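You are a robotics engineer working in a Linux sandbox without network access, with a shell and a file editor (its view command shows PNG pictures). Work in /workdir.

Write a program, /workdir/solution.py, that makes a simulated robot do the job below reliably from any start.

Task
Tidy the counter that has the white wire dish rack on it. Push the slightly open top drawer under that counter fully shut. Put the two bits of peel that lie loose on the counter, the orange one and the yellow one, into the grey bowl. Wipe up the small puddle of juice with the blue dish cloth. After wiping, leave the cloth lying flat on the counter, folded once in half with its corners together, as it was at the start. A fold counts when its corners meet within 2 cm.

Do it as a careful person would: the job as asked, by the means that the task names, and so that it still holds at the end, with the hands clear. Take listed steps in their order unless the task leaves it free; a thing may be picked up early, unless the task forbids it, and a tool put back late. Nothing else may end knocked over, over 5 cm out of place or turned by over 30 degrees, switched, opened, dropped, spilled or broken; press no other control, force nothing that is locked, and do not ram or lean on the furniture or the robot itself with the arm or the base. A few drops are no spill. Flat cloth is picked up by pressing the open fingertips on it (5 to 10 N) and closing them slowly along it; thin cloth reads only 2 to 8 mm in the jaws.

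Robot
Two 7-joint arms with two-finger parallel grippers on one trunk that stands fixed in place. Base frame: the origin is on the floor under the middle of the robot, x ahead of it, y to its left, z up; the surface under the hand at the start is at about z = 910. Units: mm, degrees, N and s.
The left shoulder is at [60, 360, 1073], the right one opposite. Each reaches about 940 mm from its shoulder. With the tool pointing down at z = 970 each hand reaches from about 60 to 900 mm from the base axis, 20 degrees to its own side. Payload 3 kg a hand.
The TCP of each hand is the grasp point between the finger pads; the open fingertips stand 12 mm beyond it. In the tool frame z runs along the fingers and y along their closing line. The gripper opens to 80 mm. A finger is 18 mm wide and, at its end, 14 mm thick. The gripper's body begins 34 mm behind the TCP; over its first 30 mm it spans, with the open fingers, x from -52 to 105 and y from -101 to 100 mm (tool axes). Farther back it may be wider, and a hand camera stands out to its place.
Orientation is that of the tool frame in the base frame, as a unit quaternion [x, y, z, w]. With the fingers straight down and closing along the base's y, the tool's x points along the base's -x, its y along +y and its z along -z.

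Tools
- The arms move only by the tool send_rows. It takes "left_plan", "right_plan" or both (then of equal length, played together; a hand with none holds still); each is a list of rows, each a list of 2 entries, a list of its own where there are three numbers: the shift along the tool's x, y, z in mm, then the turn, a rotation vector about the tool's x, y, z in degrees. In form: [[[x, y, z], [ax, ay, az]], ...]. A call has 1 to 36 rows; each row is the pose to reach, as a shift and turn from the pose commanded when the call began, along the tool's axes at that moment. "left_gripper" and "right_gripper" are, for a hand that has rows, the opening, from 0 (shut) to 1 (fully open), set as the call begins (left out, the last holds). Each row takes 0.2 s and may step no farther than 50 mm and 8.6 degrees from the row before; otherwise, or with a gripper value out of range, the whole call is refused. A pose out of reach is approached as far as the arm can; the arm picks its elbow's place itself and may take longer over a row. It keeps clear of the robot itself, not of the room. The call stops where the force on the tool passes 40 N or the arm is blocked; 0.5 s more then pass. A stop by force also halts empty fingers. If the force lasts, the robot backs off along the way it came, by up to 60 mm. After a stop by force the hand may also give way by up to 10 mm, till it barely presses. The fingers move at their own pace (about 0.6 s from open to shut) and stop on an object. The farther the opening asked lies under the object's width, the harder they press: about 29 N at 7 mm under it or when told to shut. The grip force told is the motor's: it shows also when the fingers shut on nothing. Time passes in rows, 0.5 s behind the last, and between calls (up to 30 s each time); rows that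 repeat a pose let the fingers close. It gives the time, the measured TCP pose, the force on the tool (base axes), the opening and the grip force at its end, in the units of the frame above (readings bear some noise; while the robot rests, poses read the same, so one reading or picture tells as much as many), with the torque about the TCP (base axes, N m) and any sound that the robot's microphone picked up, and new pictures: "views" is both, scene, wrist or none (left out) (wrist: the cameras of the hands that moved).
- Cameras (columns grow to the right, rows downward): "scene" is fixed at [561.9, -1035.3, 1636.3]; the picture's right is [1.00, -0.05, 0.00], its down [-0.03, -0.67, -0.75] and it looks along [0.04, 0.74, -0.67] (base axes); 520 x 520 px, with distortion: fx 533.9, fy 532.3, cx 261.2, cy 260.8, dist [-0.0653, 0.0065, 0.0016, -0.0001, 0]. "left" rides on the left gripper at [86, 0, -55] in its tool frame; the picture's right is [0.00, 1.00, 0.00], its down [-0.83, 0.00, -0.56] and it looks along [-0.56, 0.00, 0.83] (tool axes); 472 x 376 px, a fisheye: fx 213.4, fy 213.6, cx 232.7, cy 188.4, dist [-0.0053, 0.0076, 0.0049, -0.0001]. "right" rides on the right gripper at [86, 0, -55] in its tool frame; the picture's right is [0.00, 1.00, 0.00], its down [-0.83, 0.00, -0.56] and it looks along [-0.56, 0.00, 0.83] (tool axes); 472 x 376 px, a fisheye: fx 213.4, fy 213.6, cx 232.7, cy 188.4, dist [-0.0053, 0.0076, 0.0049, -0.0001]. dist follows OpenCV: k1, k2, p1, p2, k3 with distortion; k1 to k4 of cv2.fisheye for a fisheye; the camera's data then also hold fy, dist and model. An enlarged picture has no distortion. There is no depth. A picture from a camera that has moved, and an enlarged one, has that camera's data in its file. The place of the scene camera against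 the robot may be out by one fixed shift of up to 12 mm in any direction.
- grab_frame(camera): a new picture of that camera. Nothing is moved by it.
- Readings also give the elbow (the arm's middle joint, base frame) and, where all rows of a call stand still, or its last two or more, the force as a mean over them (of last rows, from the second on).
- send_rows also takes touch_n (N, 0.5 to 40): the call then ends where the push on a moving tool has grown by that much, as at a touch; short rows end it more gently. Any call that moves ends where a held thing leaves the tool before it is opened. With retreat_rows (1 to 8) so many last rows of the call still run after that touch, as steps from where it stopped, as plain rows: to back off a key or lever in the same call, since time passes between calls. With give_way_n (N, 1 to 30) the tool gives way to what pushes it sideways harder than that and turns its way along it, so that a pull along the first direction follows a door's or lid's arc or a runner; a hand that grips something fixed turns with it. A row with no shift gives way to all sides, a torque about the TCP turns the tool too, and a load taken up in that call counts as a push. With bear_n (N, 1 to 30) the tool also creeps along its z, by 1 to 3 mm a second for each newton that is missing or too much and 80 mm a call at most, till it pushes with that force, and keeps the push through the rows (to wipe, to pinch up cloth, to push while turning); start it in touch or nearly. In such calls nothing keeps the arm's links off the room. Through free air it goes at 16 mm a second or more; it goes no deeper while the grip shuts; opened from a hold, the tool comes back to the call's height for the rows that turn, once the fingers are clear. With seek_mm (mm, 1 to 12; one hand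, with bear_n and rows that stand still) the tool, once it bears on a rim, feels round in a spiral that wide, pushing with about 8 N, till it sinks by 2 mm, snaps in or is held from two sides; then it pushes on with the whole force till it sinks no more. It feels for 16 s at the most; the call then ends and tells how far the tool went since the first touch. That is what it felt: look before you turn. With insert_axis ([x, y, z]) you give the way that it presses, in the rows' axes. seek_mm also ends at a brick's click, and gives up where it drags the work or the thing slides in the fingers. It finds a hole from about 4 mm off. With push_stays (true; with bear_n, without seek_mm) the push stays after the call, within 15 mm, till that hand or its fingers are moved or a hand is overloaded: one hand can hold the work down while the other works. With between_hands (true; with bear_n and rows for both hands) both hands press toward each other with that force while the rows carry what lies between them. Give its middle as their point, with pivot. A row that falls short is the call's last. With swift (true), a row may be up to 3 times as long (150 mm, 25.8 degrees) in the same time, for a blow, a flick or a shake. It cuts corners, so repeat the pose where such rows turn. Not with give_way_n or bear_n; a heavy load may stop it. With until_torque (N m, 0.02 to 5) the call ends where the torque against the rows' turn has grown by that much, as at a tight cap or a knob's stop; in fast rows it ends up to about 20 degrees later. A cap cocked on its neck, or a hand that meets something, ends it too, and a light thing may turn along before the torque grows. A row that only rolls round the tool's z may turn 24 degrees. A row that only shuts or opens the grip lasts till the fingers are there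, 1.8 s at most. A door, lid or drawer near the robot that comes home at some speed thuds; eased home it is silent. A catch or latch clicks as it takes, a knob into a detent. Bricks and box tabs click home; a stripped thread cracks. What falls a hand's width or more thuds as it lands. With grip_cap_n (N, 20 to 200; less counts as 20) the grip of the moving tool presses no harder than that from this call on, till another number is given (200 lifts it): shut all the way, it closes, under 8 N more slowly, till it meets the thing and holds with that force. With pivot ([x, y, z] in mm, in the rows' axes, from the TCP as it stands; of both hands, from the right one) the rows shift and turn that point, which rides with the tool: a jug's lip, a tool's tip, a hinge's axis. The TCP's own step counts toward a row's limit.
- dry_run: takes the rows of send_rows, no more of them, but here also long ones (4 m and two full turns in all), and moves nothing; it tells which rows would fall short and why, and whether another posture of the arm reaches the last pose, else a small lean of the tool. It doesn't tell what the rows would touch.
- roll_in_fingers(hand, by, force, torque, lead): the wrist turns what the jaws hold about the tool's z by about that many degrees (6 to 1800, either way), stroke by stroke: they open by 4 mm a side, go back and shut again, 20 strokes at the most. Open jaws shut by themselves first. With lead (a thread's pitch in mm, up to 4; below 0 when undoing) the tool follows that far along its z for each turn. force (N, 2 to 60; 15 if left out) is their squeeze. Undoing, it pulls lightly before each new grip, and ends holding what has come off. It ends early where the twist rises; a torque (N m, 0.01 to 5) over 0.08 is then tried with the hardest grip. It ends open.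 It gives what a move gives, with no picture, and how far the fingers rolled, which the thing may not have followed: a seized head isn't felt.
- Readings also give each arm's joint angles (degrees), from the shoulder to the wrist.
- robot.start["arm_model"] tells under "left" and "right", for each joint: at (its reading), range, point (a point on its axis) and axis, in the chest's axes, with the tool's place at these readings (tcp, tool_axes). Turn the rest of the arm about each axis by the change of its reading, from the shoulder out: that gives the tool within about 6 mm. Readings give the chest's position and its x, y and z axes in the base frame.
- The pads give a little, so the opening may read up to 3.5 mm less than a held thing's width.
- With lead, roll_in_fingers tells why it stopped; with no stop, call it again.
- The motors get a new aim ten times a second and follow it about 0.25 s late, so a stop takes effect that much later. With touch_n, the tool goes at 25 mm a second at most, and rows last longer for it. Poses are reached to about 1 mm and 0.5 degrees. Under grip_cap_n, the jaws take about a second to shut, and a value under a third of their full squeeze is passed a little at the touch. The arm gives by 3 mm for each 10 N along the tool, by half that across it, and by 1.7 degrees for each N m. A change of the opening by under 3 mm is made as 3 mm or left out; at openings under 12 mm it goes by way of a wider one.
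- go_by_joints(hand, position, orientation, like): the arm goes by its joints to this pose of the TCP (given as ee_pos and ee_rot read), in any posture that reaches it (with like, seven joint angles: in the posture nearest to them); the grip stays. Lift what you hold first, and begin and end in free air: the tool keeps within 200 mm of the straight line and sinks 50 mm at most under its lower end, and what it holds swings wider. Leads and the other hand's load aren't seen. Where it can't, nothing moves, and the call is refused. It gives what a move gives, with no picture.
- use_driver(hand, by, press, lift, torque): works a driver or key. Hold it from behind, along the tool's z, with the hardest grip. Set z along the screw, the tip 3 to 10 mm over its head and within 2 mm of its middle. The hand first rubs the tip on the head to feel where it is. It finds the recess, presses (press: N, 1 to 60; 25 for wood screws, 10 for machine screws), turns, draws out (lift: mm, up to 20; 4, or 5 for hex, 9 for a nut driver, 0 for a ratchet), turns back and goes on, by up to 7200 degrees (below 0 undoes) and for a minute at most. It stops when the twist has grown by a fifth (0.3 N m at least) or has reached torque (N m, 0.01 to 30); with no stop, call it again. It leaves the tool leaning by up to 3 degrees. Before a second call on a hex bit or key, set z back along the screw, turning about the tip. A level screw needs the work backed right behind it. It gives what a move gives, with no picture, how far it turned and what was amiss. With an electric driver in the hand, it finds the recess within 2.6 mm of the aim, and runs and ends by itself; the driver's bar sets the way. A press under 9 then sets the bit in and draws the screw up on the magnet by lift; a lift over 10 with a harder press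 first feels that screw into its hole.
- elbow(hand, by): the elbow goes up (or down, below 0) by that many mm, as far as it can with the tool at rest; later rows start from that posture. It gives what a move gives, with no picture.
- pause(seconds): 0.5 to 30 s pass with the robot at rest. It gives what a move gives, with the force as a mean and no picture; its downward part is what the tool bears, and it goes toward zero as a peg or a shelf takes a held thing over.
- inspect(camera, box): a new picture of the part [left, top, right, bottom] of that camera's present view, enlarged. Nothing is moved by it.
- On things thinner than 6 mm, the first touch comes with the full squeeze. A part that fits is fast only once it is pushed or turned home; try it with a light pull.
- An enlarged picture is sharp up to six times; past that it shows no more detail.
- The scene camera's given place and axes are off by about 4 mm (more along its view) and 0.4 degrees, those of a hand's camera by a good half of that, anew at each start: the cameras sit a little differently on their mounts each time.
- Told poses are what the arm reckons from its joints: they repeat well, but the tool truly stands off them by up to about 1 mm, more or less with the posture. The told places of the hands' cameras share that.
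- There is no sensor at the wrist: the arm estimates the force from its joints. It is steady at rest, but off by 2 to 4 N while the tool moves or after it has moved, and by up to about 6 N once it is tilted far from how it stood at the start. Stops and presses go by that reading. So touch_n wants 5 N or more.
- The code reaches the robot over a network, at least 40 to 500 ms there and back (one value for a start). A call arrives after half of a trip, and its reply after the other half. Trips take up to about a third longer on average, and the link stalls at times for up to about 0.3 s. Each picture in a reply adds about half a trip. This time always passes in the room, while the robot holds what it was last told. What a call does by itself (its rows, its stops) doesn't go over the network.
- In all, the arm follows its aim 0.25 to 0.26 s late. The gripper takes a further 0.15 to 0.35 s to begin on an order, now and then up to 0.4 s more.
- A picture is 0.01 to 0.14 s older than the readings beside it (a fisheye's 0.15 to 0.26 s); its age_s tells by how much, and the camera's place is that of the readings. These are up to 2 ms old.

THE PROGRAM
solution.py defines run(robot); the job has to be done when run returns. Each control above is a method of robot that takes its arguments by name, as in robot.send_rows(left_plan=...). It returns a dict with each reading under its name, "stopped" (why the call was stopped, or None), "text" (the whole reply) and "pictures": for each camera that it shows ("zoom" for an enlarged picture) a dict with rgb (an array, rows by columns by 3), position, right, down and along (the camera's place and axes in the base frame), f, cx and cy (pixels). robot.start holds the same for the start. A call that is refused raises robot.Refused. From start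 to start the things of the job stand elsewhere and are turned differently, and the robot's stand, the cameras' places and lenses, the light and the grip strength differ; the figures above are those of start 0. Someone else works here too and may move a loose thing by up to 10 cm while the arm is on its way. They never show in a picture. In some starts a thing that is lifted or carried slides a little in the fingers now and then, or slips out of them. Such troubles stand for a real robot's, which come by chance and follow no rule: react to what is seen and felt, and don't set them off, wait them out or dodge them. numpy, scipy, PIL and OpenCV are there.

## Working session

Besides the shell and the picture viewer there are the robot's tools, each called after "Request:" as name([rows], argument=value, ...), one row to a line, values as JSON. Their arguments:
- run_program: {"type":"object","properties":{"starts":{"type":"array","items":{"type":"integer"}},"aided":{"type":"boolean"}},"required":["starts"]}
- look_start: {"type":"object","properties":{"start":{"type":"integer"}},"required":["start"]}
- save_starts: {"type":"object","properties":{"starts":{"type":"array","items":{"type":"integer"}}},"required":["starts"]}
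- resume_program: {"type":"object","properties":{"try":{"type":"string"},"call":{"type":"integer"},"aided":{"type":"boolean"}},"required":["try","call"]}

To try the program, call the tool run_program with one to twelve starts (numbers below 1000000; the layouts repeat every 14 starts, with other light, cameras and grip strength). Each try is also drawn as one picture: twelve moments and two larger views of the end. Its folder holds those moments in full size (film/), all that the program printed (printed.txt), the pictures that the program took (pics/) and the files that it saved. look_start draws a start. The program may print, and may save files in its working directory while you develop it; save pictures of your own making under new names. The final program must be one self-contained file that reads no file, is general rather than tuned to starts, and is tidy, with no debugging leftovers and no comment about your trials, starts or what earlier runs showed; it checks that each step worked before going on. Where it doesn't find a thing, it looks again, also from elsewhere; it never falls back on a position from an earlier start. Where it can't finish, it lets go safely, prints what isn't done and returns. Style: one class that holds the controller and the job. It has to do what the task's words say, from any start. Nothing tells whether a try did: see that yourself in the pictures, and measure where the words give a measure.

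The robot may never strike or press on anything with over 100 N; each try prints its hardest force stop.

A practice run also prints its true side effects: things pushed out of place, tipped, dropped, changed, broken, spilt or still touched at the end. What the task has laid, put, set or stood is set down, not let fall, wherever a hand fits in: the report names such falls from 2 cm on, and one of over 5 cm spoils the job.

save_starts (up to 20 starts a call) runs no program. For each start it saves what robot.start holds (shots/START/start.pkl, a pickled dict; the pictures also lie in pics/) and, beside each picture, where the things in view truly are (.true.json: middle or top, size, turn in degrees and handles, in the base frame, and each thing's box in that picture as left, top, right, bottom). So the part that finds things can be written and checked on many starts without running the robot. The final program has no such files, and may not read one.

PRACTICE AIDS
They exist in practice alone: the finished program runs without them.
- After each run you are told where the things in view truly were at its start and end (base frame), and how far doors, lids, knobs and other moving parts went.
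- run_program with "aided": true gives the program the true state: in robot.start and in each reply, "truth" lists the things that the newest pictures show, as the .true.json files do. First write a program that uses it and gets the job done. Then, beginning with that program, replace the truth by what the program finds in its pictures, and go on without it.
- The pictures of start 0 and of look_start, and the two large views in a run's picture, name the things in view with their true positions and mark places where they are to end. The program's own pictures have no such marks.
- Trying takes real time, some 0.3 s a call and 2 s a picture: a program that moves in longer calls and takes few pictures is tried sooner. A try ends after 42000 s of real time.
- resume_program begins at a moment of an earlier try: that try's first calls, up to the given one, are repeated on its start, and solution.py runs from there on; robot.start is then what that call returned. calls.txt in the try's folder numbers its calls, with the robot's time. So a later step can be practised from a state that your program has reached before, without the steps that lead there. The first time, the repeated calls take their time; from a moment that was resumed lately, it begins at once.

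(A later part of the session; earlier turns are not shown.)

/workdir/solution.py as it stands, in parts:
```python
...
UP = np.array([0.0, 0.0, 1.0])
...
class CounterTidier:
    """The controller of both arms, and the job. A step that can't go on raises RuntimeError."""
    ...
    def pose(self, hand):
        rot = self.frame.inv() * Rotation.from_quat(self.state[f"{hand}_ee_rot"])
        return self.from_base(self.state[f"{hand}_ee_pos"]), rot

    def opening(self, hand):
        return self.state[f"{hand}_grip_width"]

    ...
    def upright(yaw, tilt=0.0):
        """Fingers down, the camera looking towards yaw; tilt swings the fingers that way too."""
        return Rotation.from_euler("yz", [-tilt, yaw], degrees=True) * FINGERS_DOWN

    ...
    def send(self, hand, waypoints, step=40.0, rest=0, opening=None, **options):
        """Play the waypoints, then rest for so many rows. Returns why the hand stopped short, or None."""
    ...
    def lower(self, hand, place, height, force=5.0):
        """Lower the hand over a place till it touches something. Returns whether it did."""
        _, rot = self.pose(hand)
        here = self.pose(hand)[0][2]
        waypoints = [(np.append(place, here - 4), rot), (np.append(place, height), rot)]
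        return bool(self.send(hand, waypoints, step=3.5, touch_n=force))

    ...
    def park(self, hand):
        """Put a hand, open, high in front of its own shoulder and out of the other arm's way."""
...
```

```bash
cd /workdir && cat > dev/e4.py <<'E'


def run(robot):
    c=CounterTidier(robot); c.origin[2]=915; h='right'
    def T(n):
        for t in c.state.get('truth',[]):
            if t['name']==n: return t
    def show(tag,n):
        t=T(n); print('   ',tag,'w',c.opening(h),c.state['right_grasp_force'],'z',c.state['right_ee_pos'][2],'Fz',c.state['right_force'][2],(c.state['stopped'] or '')[:60],t and (np.round(np.array(t['centre'])-c.state['right_ee_pos']).tolist(),t.get('yaw'),t.get('tilt')))
    def look(*w,**k): return c.send(h,w,views='wrist',**k)
    c.park('left')
    for n,ask,d in [('lemon rind',0,0),('lemon rind',90,0),('lemon rind',45,0),('orange peel',90,0),('orange peel',45,0),('orange peel',0,0),('lemon rind',90,2),('lemon rind',45,2),('lemon rind',25,0),('lemon rind',65,0)]:
        if T(n) is None: look((np.array([650,-170,140.]),c.upright(0)),rest=1)
        t=T(n); p=np.array(t['centre'][:2],float); yaw=(t['yaw']+ask+70)%180-70; R=c.upright(yaw)
        op=np.hypot(42*np.sin(np.radians(ask)),28*np.cos(np.radians(ask)))+22
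        print(n,ask,d,'at',t['centre'],t.get('tilt'))
        c.send(h,[(np.append(p,45),R)],opening=op)
        c.send(h,[(np.append(p,22),R)])
        c.lower(h,p,0)
        q,_=c.pose(h); look((q+d*UP,R),rest=6,opening=0,grip_cap_n=20); show('shut',n)
        look((q+20*UP,R),step=10); show('lift',n)
        look(*[(q+[0,y,20],R) for y in (-15,15,-15,15,0)],step=12); show('hold',n)
        c.send(h,[(q+4*UP,R)],step=4,touch_n=5)
        q,_=c.pose(h); c.send(h,[(q,R)],rest=2,opening=60)
        look((q+60*UP,R),rest=1)
E
cat src/*.py dev/e4.py > solution.py
```

```text
(no output)
```

Request:
run_program(starts=[0,14,1,3], aided=true)

```text
start 0: the program ran to its end; ended at 193 s after 91 calls; force stops 0; side effects: none; picture: runs/008_start0/film.png
truly, at the start (base frame, mm): towel cabinet top drawer middle [763.0, 126.0, 761.0], slid to 60.0 (shut 0.0, open 400.0); orange peel middle [683.0, -196.0, 922.0], turned -168.0 degrees; scrap bowl top [656.0, -346.0, 920.0], turned 24.0 degrees; lemon rind middle [630.0, -122.0, 922.0], turned 179.0 degrees; dish cloth middle [710.0, 151.0, 921.0], its own corners [[599.0, 206.0, 918.0], [599.0, 202.0, 925.0], [819.0, 200.0, 924.0], [819.0, 204.0, 918.0]], 52% lying open; sink counter top [895.0, -165.0, 915.0], turned -90.0 degrees; scrap bowl middle [656.0, -346.0, 938.0], turned 24.0 degrees; potato peel middle [656.0, -346.0, 927.0], turned 24.0 degrees; dish rack middle [990.0, 60.0, 978.0], turned -90.0 degrees; mug middle [704.0, -570.0, 963.0], turned -150.0 degrees
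truly, at the end (base frame, mm): towel cabinet top drawer middle [763.0, 126.0, 761.0], slid to 60.0 (shut 0.0, open 400.0); orange peel middle [692.0, -194.0, 922.0], turned -153.0 degrees; scrap bowl top [656.0, -346.0, 920.0], turned 24.0 degrees; lemon rind middle [633.0, -128.0, 922.0], turned -145.0 degrees; dish cloth middle [710.0, 151.0, 921.0], its own corners [[599.0, 206.0, 918.0], [599.0, 202.0, 925.0], [819.0, 200.0, 924.0], [819.0, 204.0, 918.0]], 52% lying open; sink counter top [895.0, -165.0, 915.0], turned -90.0 degrees; scrap bowl middle [656.0, -346.0, 938.0], turned 24.0 degrees; potato peel middle [656.0, -346.0, 927.0], turned 24.0 degrees; dish rack middle [990.0, 60.0, 978.0], turned -90.0 degrees; mug middle [704.0, -570.0, 963.0], turned -150.0 degrees
truly, parts that move: towel cabinet top drawer slides from 0 (shut) to 400 (open) mm: 60 at the start, 60 to 60 on the way, 60 at the end; cutlery cabinet top drawer slides from 0 (shut) to 400 (open) mm: 0 at the start, 0 to 0 on the way, 0 at the end; cutlery cabinet second drawer slides from 0 (shut) to 400 (open) mm: 0 at the start, 0 to 0 on the way, 0 at the end
lemon rind 0 0 at [630.0, -122.0, 922.0] 0
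    shut w 24.8 16.2 z 927.4 Fz 3.4  ([1.0, -1.0, -5.0], -172.0, 2)
    lift w 23.0 17.1 z 946.6 Fz 0.4  ([2.0, -1.0, -7.0], -168.0, 9)
    hold w 23.0 17.3 z 947.4 Fz 0.5  ([2.0, -2.0, -7.0], -168.0, 8)
lemon rind 90 0 at [633.0, -123.0, 922.0] 0
    shut w 40.7 17.0 z 927.3 Fz 2.3  ([0.0, -0.0, -5.0], -166.0, 0)
    lift w 40.7 17.8 z 946.9 Fz 1.5  ([0.0, -0.0, -5.0], -165.0, 0)
    hold w 40.7 16.9 z 947.8 Fz 0.7  ([0.0, -0.0, -5.0], -165.0, 0)
lemon rind 45 0 at [632.0, -121.0, 922.0] 0
    shut w 29.9 18.6 z 927.4 Fz 1.9  ([-2.0, -4.0, -5.0], -152.0, 0)
    lift w 29.9 18.0 z 947.3 Fz 0.7  ([-1.0, -4.0, -5.0], -152.0, 1)
    hold w 29.9 18.5 z 946.1 Fz 0.6  ([-1.0, -3.0, -5.0], -151.0, 1)
orange peel 90 0 at [683.0, -196.0, 922.0] 0
    shut w 40.9 17.3 z 927.1 Fz 2.0  ([1.0, -0.0, -5.0], -168.0, 0)
    lift w 40.9 17.1 z 946.9 Fz 1.4  ([0.0, 0.0, -5.0], -168.0, 0)
    hold w 40.7 16.4 z 947.1 Fz 1.9  ([0.0, -0.0, -5.0], -171.0, 1)
orange peel 45 0 at [686.0, -196.0, 922.0] 0
    shut w 30.6 18.9 z 927.4 Fz 2.9  ([2.0, 0.0, -5.0], -162.0, 0)
    lift w 30.6 18.8 z 946.9 Fz 2.1  ([2.0, 0.0, -5.0], -162.0, 1)
    hold w 29.4 17.3 z 946.9 Fz 3.2  ([4.0, 2.0, -6.0], -155.0, 1)
orange peel 0 0 at [691.0, -194.0, 922.0] 0
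    shut w 26.5 16.9 z 927.3 Fz 0.4  ([-0.0, -1.0, -5.0], -154.0, 0)
    lift w 26.5 17.3 z 947.1 Fz 0.6  ([-0.0, -1.0, -5.0], -154.0, 0)
    hold w 26.5 16.7 z 947.2 Fz 2.2  ([-0.0, -1.0, -5.0], -154.0, 1)
lemon rind 90 2 at [630.0, -122.0, 922.0] 0
    shut w 40.5 18.1 z 929.0 Fz 2.4  ([0.0, -0.0, -7.0], -161.0, 0)
    lift w 40.5 17.1 z 946.9 Fz -0.2  ([0.0, 0.0, -7.0], -161.0, 0)
    hold w 40.5 16.7 z 947.0 Fz 0.4  ([1.0, 0.0, -7.0], -161.0, 1)
lemon rind 45 2 at [630.0, -123.0, 922.0] 0
    shut w 29.7 17.6 z 928.9 Fz 2.1  ([-1.0, -4.0, -7.0], -148.0, 0)
    lift w 29.7 17.3 z 947.4 Fz 1.9  ([-1.0, -4.0, -6.0], -148.0, 0)
    hold w 29.7 17.5 z 947.2 Fz -0.4  ([-1.0, -4.0, -6.0], -148.0, 0)
lemon rind 25 0 at [630.0, -127.0, 922.0] 0
    shut w 29.2 16.2 z 927.1 Fz 0.3  ([1.0, 0.0, -5.0], -147.0, 0)
    lift w 29.2 16.6 z 946.6 Fz 2.1  ([1.0, -0.0, -5.0], -147.0, 0)
    hold w 29.2 16.7 z 947.4 Fz 1.8  ([1.0, 0.0, -5.0], -148.0, 0)
lemon rind 65 0 at [631.0, -127.0, 922.0] 0
    shut w 40.0 17.7 z 927.1 Fz 2.1  ([1.0, 0.0, -5.0], -146.0, 0)
    lift w 40.0 18.4 z 947.5 Fz 1.6  ([1.0, 1.0, -6.0], -145.0, 0)
    hold w 40.0 18.1 z 947.4 Fz 1.1  ([1.0, 1.0, -5.0], -146.0, 0)

start 14: the program ran to its end; ended at 169 s after 91 calls; force stops 0; side effects: none; picture: runs/008_start14/film.png
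truly, at the start (base frame, mm): towel cabinet top drawer middle [763.0, 126.0, 761.0], slid to 60.0 (shut 0.0, open 400.0); orange peel middle [683.0, -196.0, 922.0], turned -168.0 degrees; scrap bowl top [656.0, -346.0, 920.0], turned 24.0 degrees; lemon rind middle [630.0, -122.0, 922.0], turned 179.0 degrees; dish cloth middle [710.0, 151.0, 921.0], its own corners [[599.0, 206.0, 918.0], [599.0, 202.0, 925.0], [819.0, 200.0, 924.0], [819.0, 204.0, 918.0]], 52% lying open; sink counter top [895.0, -165.0, 915.0], turned -90.0 degrees; scrap bowl middle [656.0, -346.0, 938.0], turned 24.0 degrees; potato peel middle [656.0, -346.0, 927.0], turned 24.0 degrees; mug middle [704.0, -570.0, 963.0], turned -150.0 degrees
truly, at the end (base frame, mm): towel cabinet top drawer middle [763.0, 126.0, 761.0], slid to 60.0 (shut 0.0, open 400.0); orange peel middle [684.0, -195.0, 922.0], turned -156.0 degrees; scrap bowl top [656.0, -346.0, 920.0], turned 24.0 degrees; lemon rind middle [637.0, -122.0, 922.0], turned -87.0 degrees; dish cloth middle [710.0, 151.0, 921.0], its own corners [[599.0, 206.0, 918.0], [599.0, 202.0, 925.0], [819.0, 200.0, 924.0], [819.0, 204.0, 918.0]], 52% lying open; sink counter top [895.0, -165.0, 915.0], turned -90.0 degrees; scrap bowl middle [656.0, -346.0, 938.0], turned 24.0 degrees; potato peel middle [656.0, -346.0, 927.0], turned 24.0 degrees; cutlery cabinet top drawer middle [823.0, -313.0, 761.0], slid to 0.0 (shut 0.0, open 400.0); dish rack middle [990.0, 60.0, 978.0], turned -90.0 degrees; mug middle [704.0, -570.0, 963.0], turned -150.0 degrees
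truly, parts that move: towel cabinet top drawer slides from 0 (shut) to 400 (open) mm: 60 at the start, 60 to 60 on the way, 60 at the end; cutlery cabinet top drawer slides from 0 (shut) to 400 (open) mm: 0 at the start, 0 to 0 on the way, 0 at the end; cutlery cabinet second drawer slides from 0 (shut) to 400 (open) mm: 0 at the start, 0 to 0 on the way, 0 at the end
23.8 17.5 z 927.1 Fz -1.5  ([0.0, -0.0, -5.0], -159.0, 1)
    lift w 23.8 17.0 z 946.6 Fz -2.5  ([0.0, -0.0, -5.0], -159.0, 0)
    hold w 23.8 18.0 z 947.3 Fz -2.0  ([0.0, -0.0, -5.0], -159.0, 0)
lemon rind 90 0 at [631.0, -123.0, 922.0] 0
    shut w 40.6 18.2 z 926.9 Fz 0.1  ([-0.0, 0.0, -5.0], -159.0, 0)
    lift w 40.6 17.3 z 946.8 Fz -1.9  ([-0.0, 1.0, -5.0], -159.0, 1)
    hold w 40.6 16.9 z 946.9 Fz -2.3  ([-1.0, 1.0, -5.0], -159.0, 0)
lemon rind 45 0 at [631.0, -124.0, 922.0] 0
    shut w 29.6 17.1 z 927.0 Fz -1.8  ([0.0, -2.0, -5.0], -144.0, 2)
    lift w 29.6 17.8 z 947.4 Fz -1.5  ([0.0, -2.0, -4.0], -144.0, 2)
    hold w 29.6 18.1 z 947.0 Fz -2.2  ([-0.0, -2.0, -5.0], -144.0, 3)
orange peel 90 0 at [683.0, -196.0, 922.0] 0
    shut w 41.0 18.1 z 926.9 Fz -0.7  ([0.0, -0.0, -5.0], -168.0, 0)
    lift w 41.0 17.6 z 947.0 Fz -1.6  ([1.0, -1.0, -5.0], -167.0, 0)
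    hold w 41.0 17.6 z 946.6 Fz -3.6  ([-0.0, -1.0, -5.0], -168.0, 1)
orange peel 45 0 at [683.0, -196.0, 922.0] 0
    shut w 30.8 18.2 z 927.2 Fz -1.0  ([2.0, 1.0, -5.0], -157.0, 0)
    lift w 30.8 17.5 z 947.3 Fz -2.4  ([1.0, 1.0, -5.0], -158.0, 0)
    hold w 30.8 16.7 z 946.6 Fz -0.7  ([2.0, 1.0, -6.0], -157.0, 1)
orange peel 0 0 at [684.0, -195.0, 922.0] 0
    shut w 26.5 17.6 z 927.2 Fz -0.9  ([-0.0, -0.0, -5.0], -157.0, 0)
    lift w 26.5 17.5 z 947.0 Fz -2.0  ([-0.0, 0.0, -5.0], -157.0, 0)
    hold w 26.5 17.4 z 946.8 Fz -1.7  ([-1.0, 0.0, -5.0], -156.0, 1)
lemon rind 90 2 at [631.0, -126.0, 922.0] 0
    shut w 40.6 18.0 z 928.5 Fz -2.2  ([1.0, -0.0, -6.0], -140.0, 0)
    lift w 40.6 18.2 z 946.6 Fz -2.2  ([0.0, -0.0, -7.0], -140.0, 0)
    hold w 40.6 17.8 z 947.1 Fz -1.6  ([1.0, 0.0, -7.0], -139.0, 0)
lemon rind 45 2 at [632.0, -125.0, 922.0] 0
    shut w 27.3 17.5 z 932.3 Fz 2.7  ([3.0, 1.0, -9.0], -117.0, 6)
    lift w 7.8 0.1 z 943.2 Fz -2.7 stopped in row 2 (right hand): the held thing left the tool; ([4.0, 2.0, -21.0], -85.0, 0)
    hold w 0.0 0.1 z 946.5 Fz -2.4  ([3.0, 2.0, -24.0], -85.0, 0)
lemon rind 25 0 at [636.0, -123.0, 922.0] 0
    shut w 29.2 18.2 z 927.2 Fz -1.0  ([0.0, -1.0, -5.0], -85.0, 0)
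    lift w 29.2 17.6 z 946.9 Fz -1.5  ([1.0, -0.0, -5.0], -85.0, 0)
    hold w 29.2 17.8 z 946.7 Fz -1.3  ([0.0, -1.0, -5.0], -85.0, 0)
lemon rind 65 0 at [637.0, -123.0, 922.0] 0
    shut w 40.2 17.5 z 926.9 Fz -1.6  ([-0.0, 0.0, -5.0], -86.0, 0)
    lift w 40.2 17.9 z 947.1 Fz -2.1  ([0.0, 0.0, -5.0], -86.0, 1)
    hold w 40.2 18.1 z 947.1 Fz -2.2  ([-0.0, 0.0, -5.0], -86.0, 0)

start 1: the program ran to its end; ended at 175 s after 91 calls; force stops 0; side effects: none; picture: runs/008_start1/film.png
truly, at the start (base frame, mm): towel cabinet top drawer middle [763.0, 76.0, 761.0], slid to 60.0 (shut 0.0, open 400.0); orange peel middle [641.0, -207.0, 922.0], turned -136.0 degrees; scrap bowl top [761.0, -374.0, 920.0], turned 85.0 degrees; lemon rind middle [633.0, -303.0, 922.0], turned -140.0 degrees; dish cloth middle [710.0, 101.0, 921.0], its own corners [[599.0, 156.0, 918.0], [599.0, 152.0, 925.0], [819.0, 150.0, 924.0], [819.0, 154.0, 918.0]], 52% lying open; sink counter top [895.0, -215.0, 915.0], turned -90.0 degrees; scrap bowl middle [761.0, -374.0, 938.0], turned 85.0 degrees; potato peel middle [761.0, -374.0, 927.0], turned 85.0 degrees; dish rack middle [990.0, 10.0, 978.0], turned -90.0 degrees; mug middle [704.0, -619.0, 963.0], turned -150.0 degrees
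truly, at the end (base frame, mm): towel cabinet top drawer middle [763.0, 76.0, 761.0], slid to 60.0 (shut 0.0, open 400.0); orange peel middle [644.0, -205.0, 922.0], turned -126.0 degrees; scrap bowl top [761.0, -374.0, 920.0], turned 85.0 degrees; lemon rind middle [642.0, -310.0, 922.0], turned -86.0 degrees; dish cloth middle [710.0, 101.0, 921.0], its own corners [[599.0, 156.0, 918.0], [599.0, 152.0, 925.0], [819.0, 150.0, 924.0], [819.0, 154.0, 918.0]], 52% lying open; sink counter top [895.0, -215.0, 915.0], turned -90.0 degrees; scrap bowl middle [761.0, -374.0, 938.0], turned 85.0 degrees; potato peel middle [761.0, -374.0, 927.0], turned 85.0 degrees; cutlery cabinet top drawer middle [823.0, -363.0, 761.0], slid to 0.0 (shut 0.0, open 400.0); mug middle [704.0, -619.0, 963.0], turned -150.0 degrees; pitcher middle [1042.0, -393.0, 980.0], turned -110.0 degrees; cutlery cabinet second drawer middle [820.0, -363.0, 597.0], slid to 0.0 (shut 0.0, open 400.0)
truly, parts that move: towel cabinet top drawer slides from 0 (shut) to 400 (open) mm: 60 at the start, 60 to 60 on the way, 60 at the end; cutlery cabinet top drawer slides from 0 (shut) to 400 (open) mm: 0 at the start, 0 to 0 on the way, 0 at the end; cutlery cabinet second drawer slides from 0 (shut) to 400 (open) mm: 0 at the start, 0 to 0 on the way, 0 at the end
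lemon rind 0 0 at [633.0, -303.0, 922.0] 0
    shut w 25.9 18.9 z 927.0 Fz -1.3  ([-0.0, -0.0, -5.0], -138.0, 0)
    lift w 25.9 18.8 z 946.8 Fz -2.0  ([-0.0, -0.0, -5.0], -138.0, 0)
    hold w 25.9 18.1 z 946.2 Fz -0.3  ([0.0, -0.0, -5.0], -138.0, 1)
lemon rind 90 0 at [635.0, -302.0, 922.0] 0
    shut w 40.7 18.9 z 927.1 Fz 3.8  ([-0.0, 1.0, -5.0], -139.0, 0)
    lift w 40.7 18.5 z 947.0 Fz -0.8  ([1.0, 1.0, -5.0], -138.0, 0)
    hold w 40.7 18.5 z 946.0 Fz -0.1  ([0.0, 0.0, -5.0], -139.0, 0)
lemon rind 45 0 at [636.0, -302.0, 922.0] 0
    shut w 26.3 18.3 z 926.7 Fz 1.7  ([-1.0, -11.0, -5.0], -108.0, 0)
    lift w 26.3 17.9 z 946.9 Fz -1.1  ([-1.0, -10.0, -5.0], -108.0, 0)
    hold w 26.3 18.5 z 946.1 Fz -1.0  ([-1.0, -11.0, -5.0], -108.0, 1)
orange peel 90 0 at [641.0, -207.0, 922.0] 0
    shut w 41.0 18.9 z 927.0 Fz -0.4  ([-0.0, 1.0, -5.0], -136.0, 0)
    lift w 41.0 18.6 z 946.6 Fz -1.0  ([-1.0, 1.0, -5.0], -136.0, 0)
    hold w 40.7 17.9 z 946.8 Fz 0.8  ([1.0, -0.0, -5.0], -138.0, 1)
orange peel 45 0 at [642.0, -208.0, 922.0] 0
    shut w 31.0 18.5 z 927.0 Fz 0.5  ([1.0, 3.0, -5.0], -129.0, 0)
    lift w 31.0 18.9 z 946.9 Fz -1.4  ([1.0, 2.0, -5.0], -129.0, 0)
    hold w 31.0 18.4 z 946.0 Fz -1.1  ([1.0, 3.0, -5.0], -129.0, 1)
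orange peel 0 0 at [645.0, -205.0, 922.0] 0
    shut w 26.3 18.6 z 926.9 Fz 0.6  ([0.0, -0.0, -5.0], -126.0, 0)
    lift w 26.3 19.1 z 947.2 Fz -1.3  ([1.0, -0.0, -5.0], -126.0, 0)
    hold w 26.3 18.4 z 946.4 Fz -0.2  ([0.0, -0.0, -4.0], -126.0, 0)
lemon rind 90 2 at [638.0, -313.0, 922.0] 0
    shut w 40.3 19.0 z 929.1 Fz 0.6  ([-0.0, 0.0, -6.0], -110.0, 0)
    lift w 40.3 19.2 z 947.4 Fz -0.8  ([0.0, -0.0, -6.0], -110.0, 0)
    hold w 40.3 18.7 z 946.2 Fz -0.7  ([0.0, -0.0, -6.0], -110.0, 1)
lemon rind 45 2 at [639.0, -312.0, 922.0] 0
    shut w 28.1 17.6 z 930.9 Fz 3.7  ([2.0, 0.0, -8.0], -88.0, 5)
    lift w 27.7 16.3 z 944.1 Fz -1.1  ([2.0, 1.0, -8.0], -87.0, 8)
    hold w 27.7 16.8 z 946.7 Fz -0.1  ([2.0, 1.0, -9.0], -87.0, 7)
lemon rind 25 0 at [643.0, -312.0, 922.0] 0
    shut w 29.2 18.8 z 926.9 Fz 0.7  ([1.0, 1.0, -5.0], -85.0, 0)
    lift w 29.2 18.8 z 946.5 Fz -0.2  ([1.0, 0.0, -4.0], -85.0, 0)
    hold w 29.2 19.1 z 946.8 Fz 1.2  ([1.0, 1.0, -5.0], -85.0, 1)
lemon rind 65 0 at [644.0, -311.0, 922.0] 0
    shut w 40.0 17.3 z 926.7 Fz -0.7  ([-0.0, 1.0, -5.0], -85.0, 0)
    lift w 40.0 18.2 z 946.4 Fz 0.1  ([-1.0, 1.0, -4.0], -85.0, 0)
    hold w 40.0 17.4 z 947.2 Fz -0.5  ([-1.0, 1.0, -5.0], -85.0, 1)

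start 3: the program ran to its end; ended at 157 s after 91 calls; force stops 0; side effects: none; picture: runs/008_start3/film.png
truly, at the start (base frame, mm): towel cabinet top drawer middle [763.0, 26.0, 761.0], slid to 60.0 (shut 0.0, open 400.0); orange peel middle [765.0, -215.0, 922.0], turned -97.0 degrees; scrap bowl top [678.0, -458.0, 920.0], turned -14.0 degrees; lemon rind middle [666.0, -194.0, 922.0], turned 52.0 degrees; dish cloth middle [710.0, 51.0, 921.0], its own corners [[599.0, 106.0, 918.0], [599.0, 102.0, 925.0], [819.0, 100.0, 924.0], [819.0, 104.0, 918.0]], 52% lying open; sink counter top [895.0, -265.0, 915.0], turned -90.0 degrees; scrap bowl middle [678.0, -458.0, 938.0], turned -14.0 degrees; potato peel middle [678.0, -458.0, 927.0], turned -14.0 degrees
truly, at the end (base frame, mm): towel cabinet top drawer middle [763.0, 26.0, 761.0], slid to 60.0 (shut 0.0, open 400.0); orange peel middle [766.0, -212.0, 922.0], turned -83.0 degrees; scrap bowl top [678.0, -458.0, 920.0], turned -14.0 degrees; lemon rind middle [644.0, -190.0, 922.0], turned -178.0 degrees; dish cloth middle [710.0, 51.0, 921.0], its own corners [[599.0, 106.0, 918.0], [599.0, 102.0, 925.0], [819.0, 100.0, 924.0], [819.0, 104.0, 918.0]], 52% lying open; sink counter top [895.0, -265.0, 915.0], turned -90.0 degrees; scrap bowl middle [678.0, -458.0, 938.0], turned -14.0 degrees; potato peel middle [678.0, -458.0, 927.0], turned -14.0 degrees; cutlery cabinet top drawer middle [823.0, -413.0, 761.0], slid to 0.0 (shut 0.0, open 400.0); dish rack middle [1016.0, -31.0, 978.0], turned -87.0 degrees
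truly, parts that move: towel cabinet top drawer slides from 0 (shut) to 400 (open) mm: 60 at the start, 60 to 60 on the way, 60 at the end; cutlery cabinet top drawer slides from 0 (shut) to 400 (open) mm: 0 at the start, 0 to 0 on the way, 0 at the end; cutlery cabinet second drawer slides from 0 (shut) to 400 (open) mm: 0 at the start, 0 to 0 on the way, 0 at the end; towel cabinet second drawer slides from 0 (shut) to 400 (open) mm: 0 at the start, 0 to 0 on the way, 0 at the end
22.0] 0
    shut w 23.8 19.7 z 927.6 Fz 0.7  ([-2.0, -1.0, -6.0], 70.0, 1)
    lift w 23.8 18.7 z 947.4 Fz -2.0  ([-1.0, -1.0, -5.0], 70.0, 1)
    hold w 23.8 19.9 z 947.0 Fz -1.3  ([-1.0, 0.0, -5.0], 71.0, 1)
lemon rind 90 0 at [663.0, -194.0, 922.0] 0
    shut w 40.6 19.7 z 927.6 Fz 1.1  ([-0.0, 0.0, -6.0], 72.0, 0)
    lift w 40.6 19.3 z 947.1 Fz -1.7  ([0.0, 0.0, -5.0], 72.0, 0)
    hold w 40.6 19.4 z 948.1 Fz 0.2  ([-0.0, 0.0, -5.0], 72.0, 1)
lemon rind 45 0 at [663.0, -193.0, 922.0] 0
    shut w 23.6 18.4 z 927.4 Fz 2.5  ([-5.0, 13.0, -5.0], 124.0, 2)
    lift w 23.6 18.5 z 947.7 Fz -1.2  ([-6.0, 12.0, -5.0], 124.0, 3)
    hold w 23.6 17.8 z 947.8 Fz -0.3  ([-6.0, 12.0, -5.0], 123.0, 2)
orange peel 90 0 at [765.0, -215.0, 922.0] 0
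    shut w 40.9 18.3 z 927.5 Fz 1.7  ([0.0, 1.0, -6.0], -97.0, 0)
    lift w 40.9 18.6 z 947.1 Fz -1.8  ([1.0, 0.0, -5.0], -97.0, 1)
    hold w 40.9 18.2 z 947.5 Fz 1.0  ([-0.0, 1.0, -6.0], -97.0, 0)
orange peel 45 0 at [766.0, -214.0, 922.0] 0
    shut w 28.6 19.5 z 932.9 Fz -0.1  ([2.0, 2.0, -10.0], -75.0, 6)
    lift w 28.6 19.0 z 952.7 Fz -1.3  ([1.0, 2.0, -10.0], -75.0, 5)
    hold w 28.6 19.3 z 953.0 Fz 1.2  ([1.0, 2.0, -10.0], -75.0, 5)
orange peel 0 0 at [765.0, -213.0, 922.0] 0
    shut w 26.2 20.0 z 927.5 Fz 0.6  ([-0.0, 0.0, -6.0], -83.0, 0)
    lift w 26.2 19.8 z 947.2 Fz -2.8  ([0.0, 0.0, -5.0], -83.0, 1)
    hold w 26.2 19.8 z 947.7 Fz 0.7  ([0.0, 0.0, -6.0], -84.0, 0)
lemon rind 90 2 at [656.0, -181.0, 922.0] 0
    shut w 40.6 19.7 z 929.5 Fz 2.1  ([-0.0, 0.0, -8.0], 126.0, 0)
    lift w 40.6 19.4 z 948.2 Fz -3.1  ([0.0, 0.0, -7.0], 127.0, 0)
    hold w 40.6 19.3 z 947.3 Fz -0.3  ([0.0, 0.0, -7.0], 126.0, 0)
lemon rind 45 2 at [655.0, -180.0, 922.0] 0
    shut w 22.1 17.8 z 932.4 Fz 6.6  ([-7.0, -0.0, -8.0], -178.0, 10)
    lift w 13.8 0.1 z 944.0 Fz -0.4 stopped in row 2 (right hand): the held thing left the tool; ([-8.0, -7.0, -22.0], -176.0, 0)
    hold w 0.0 3.2 z 947.5 Fz -1.6  ([-9.0, -8.0, -26.0], -176.0, 0)
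lemon rind 25 0 at [646.0, -191.0, 922.0] 0
    shut w 29.0 19.6 z 927.6 Fz 1.3  ([-1.0, -1.0, -6.0], -175.0, 0)
    lift w 29.0 19.1 z 947.9 Fz -2.7  ([-1.0, -1.0, -6.0], -175.0, 1)
    hold w 29.0 19.1 z 946.8 Fz 0.7  ([-1.0, -1.0, -6.0], -175.0, 0)
lemon rind 65 0 at [645.0, -192.0, 922.0] 0
    shut w 39.8 17.8 z 929.0 Fz -1.0  ([0.0, -0.0, -7.0], -176.0, 0)
    lift w 39.8 18.1 z 947.9 Fz -0.6  ([-0.0, -0.0, -7.0], -176.0, 0)
    hold w 39.8 18.0 z 948.4 Fz 1.8  ([0.0, -0.0, -7.0], -176.0, 0)
```

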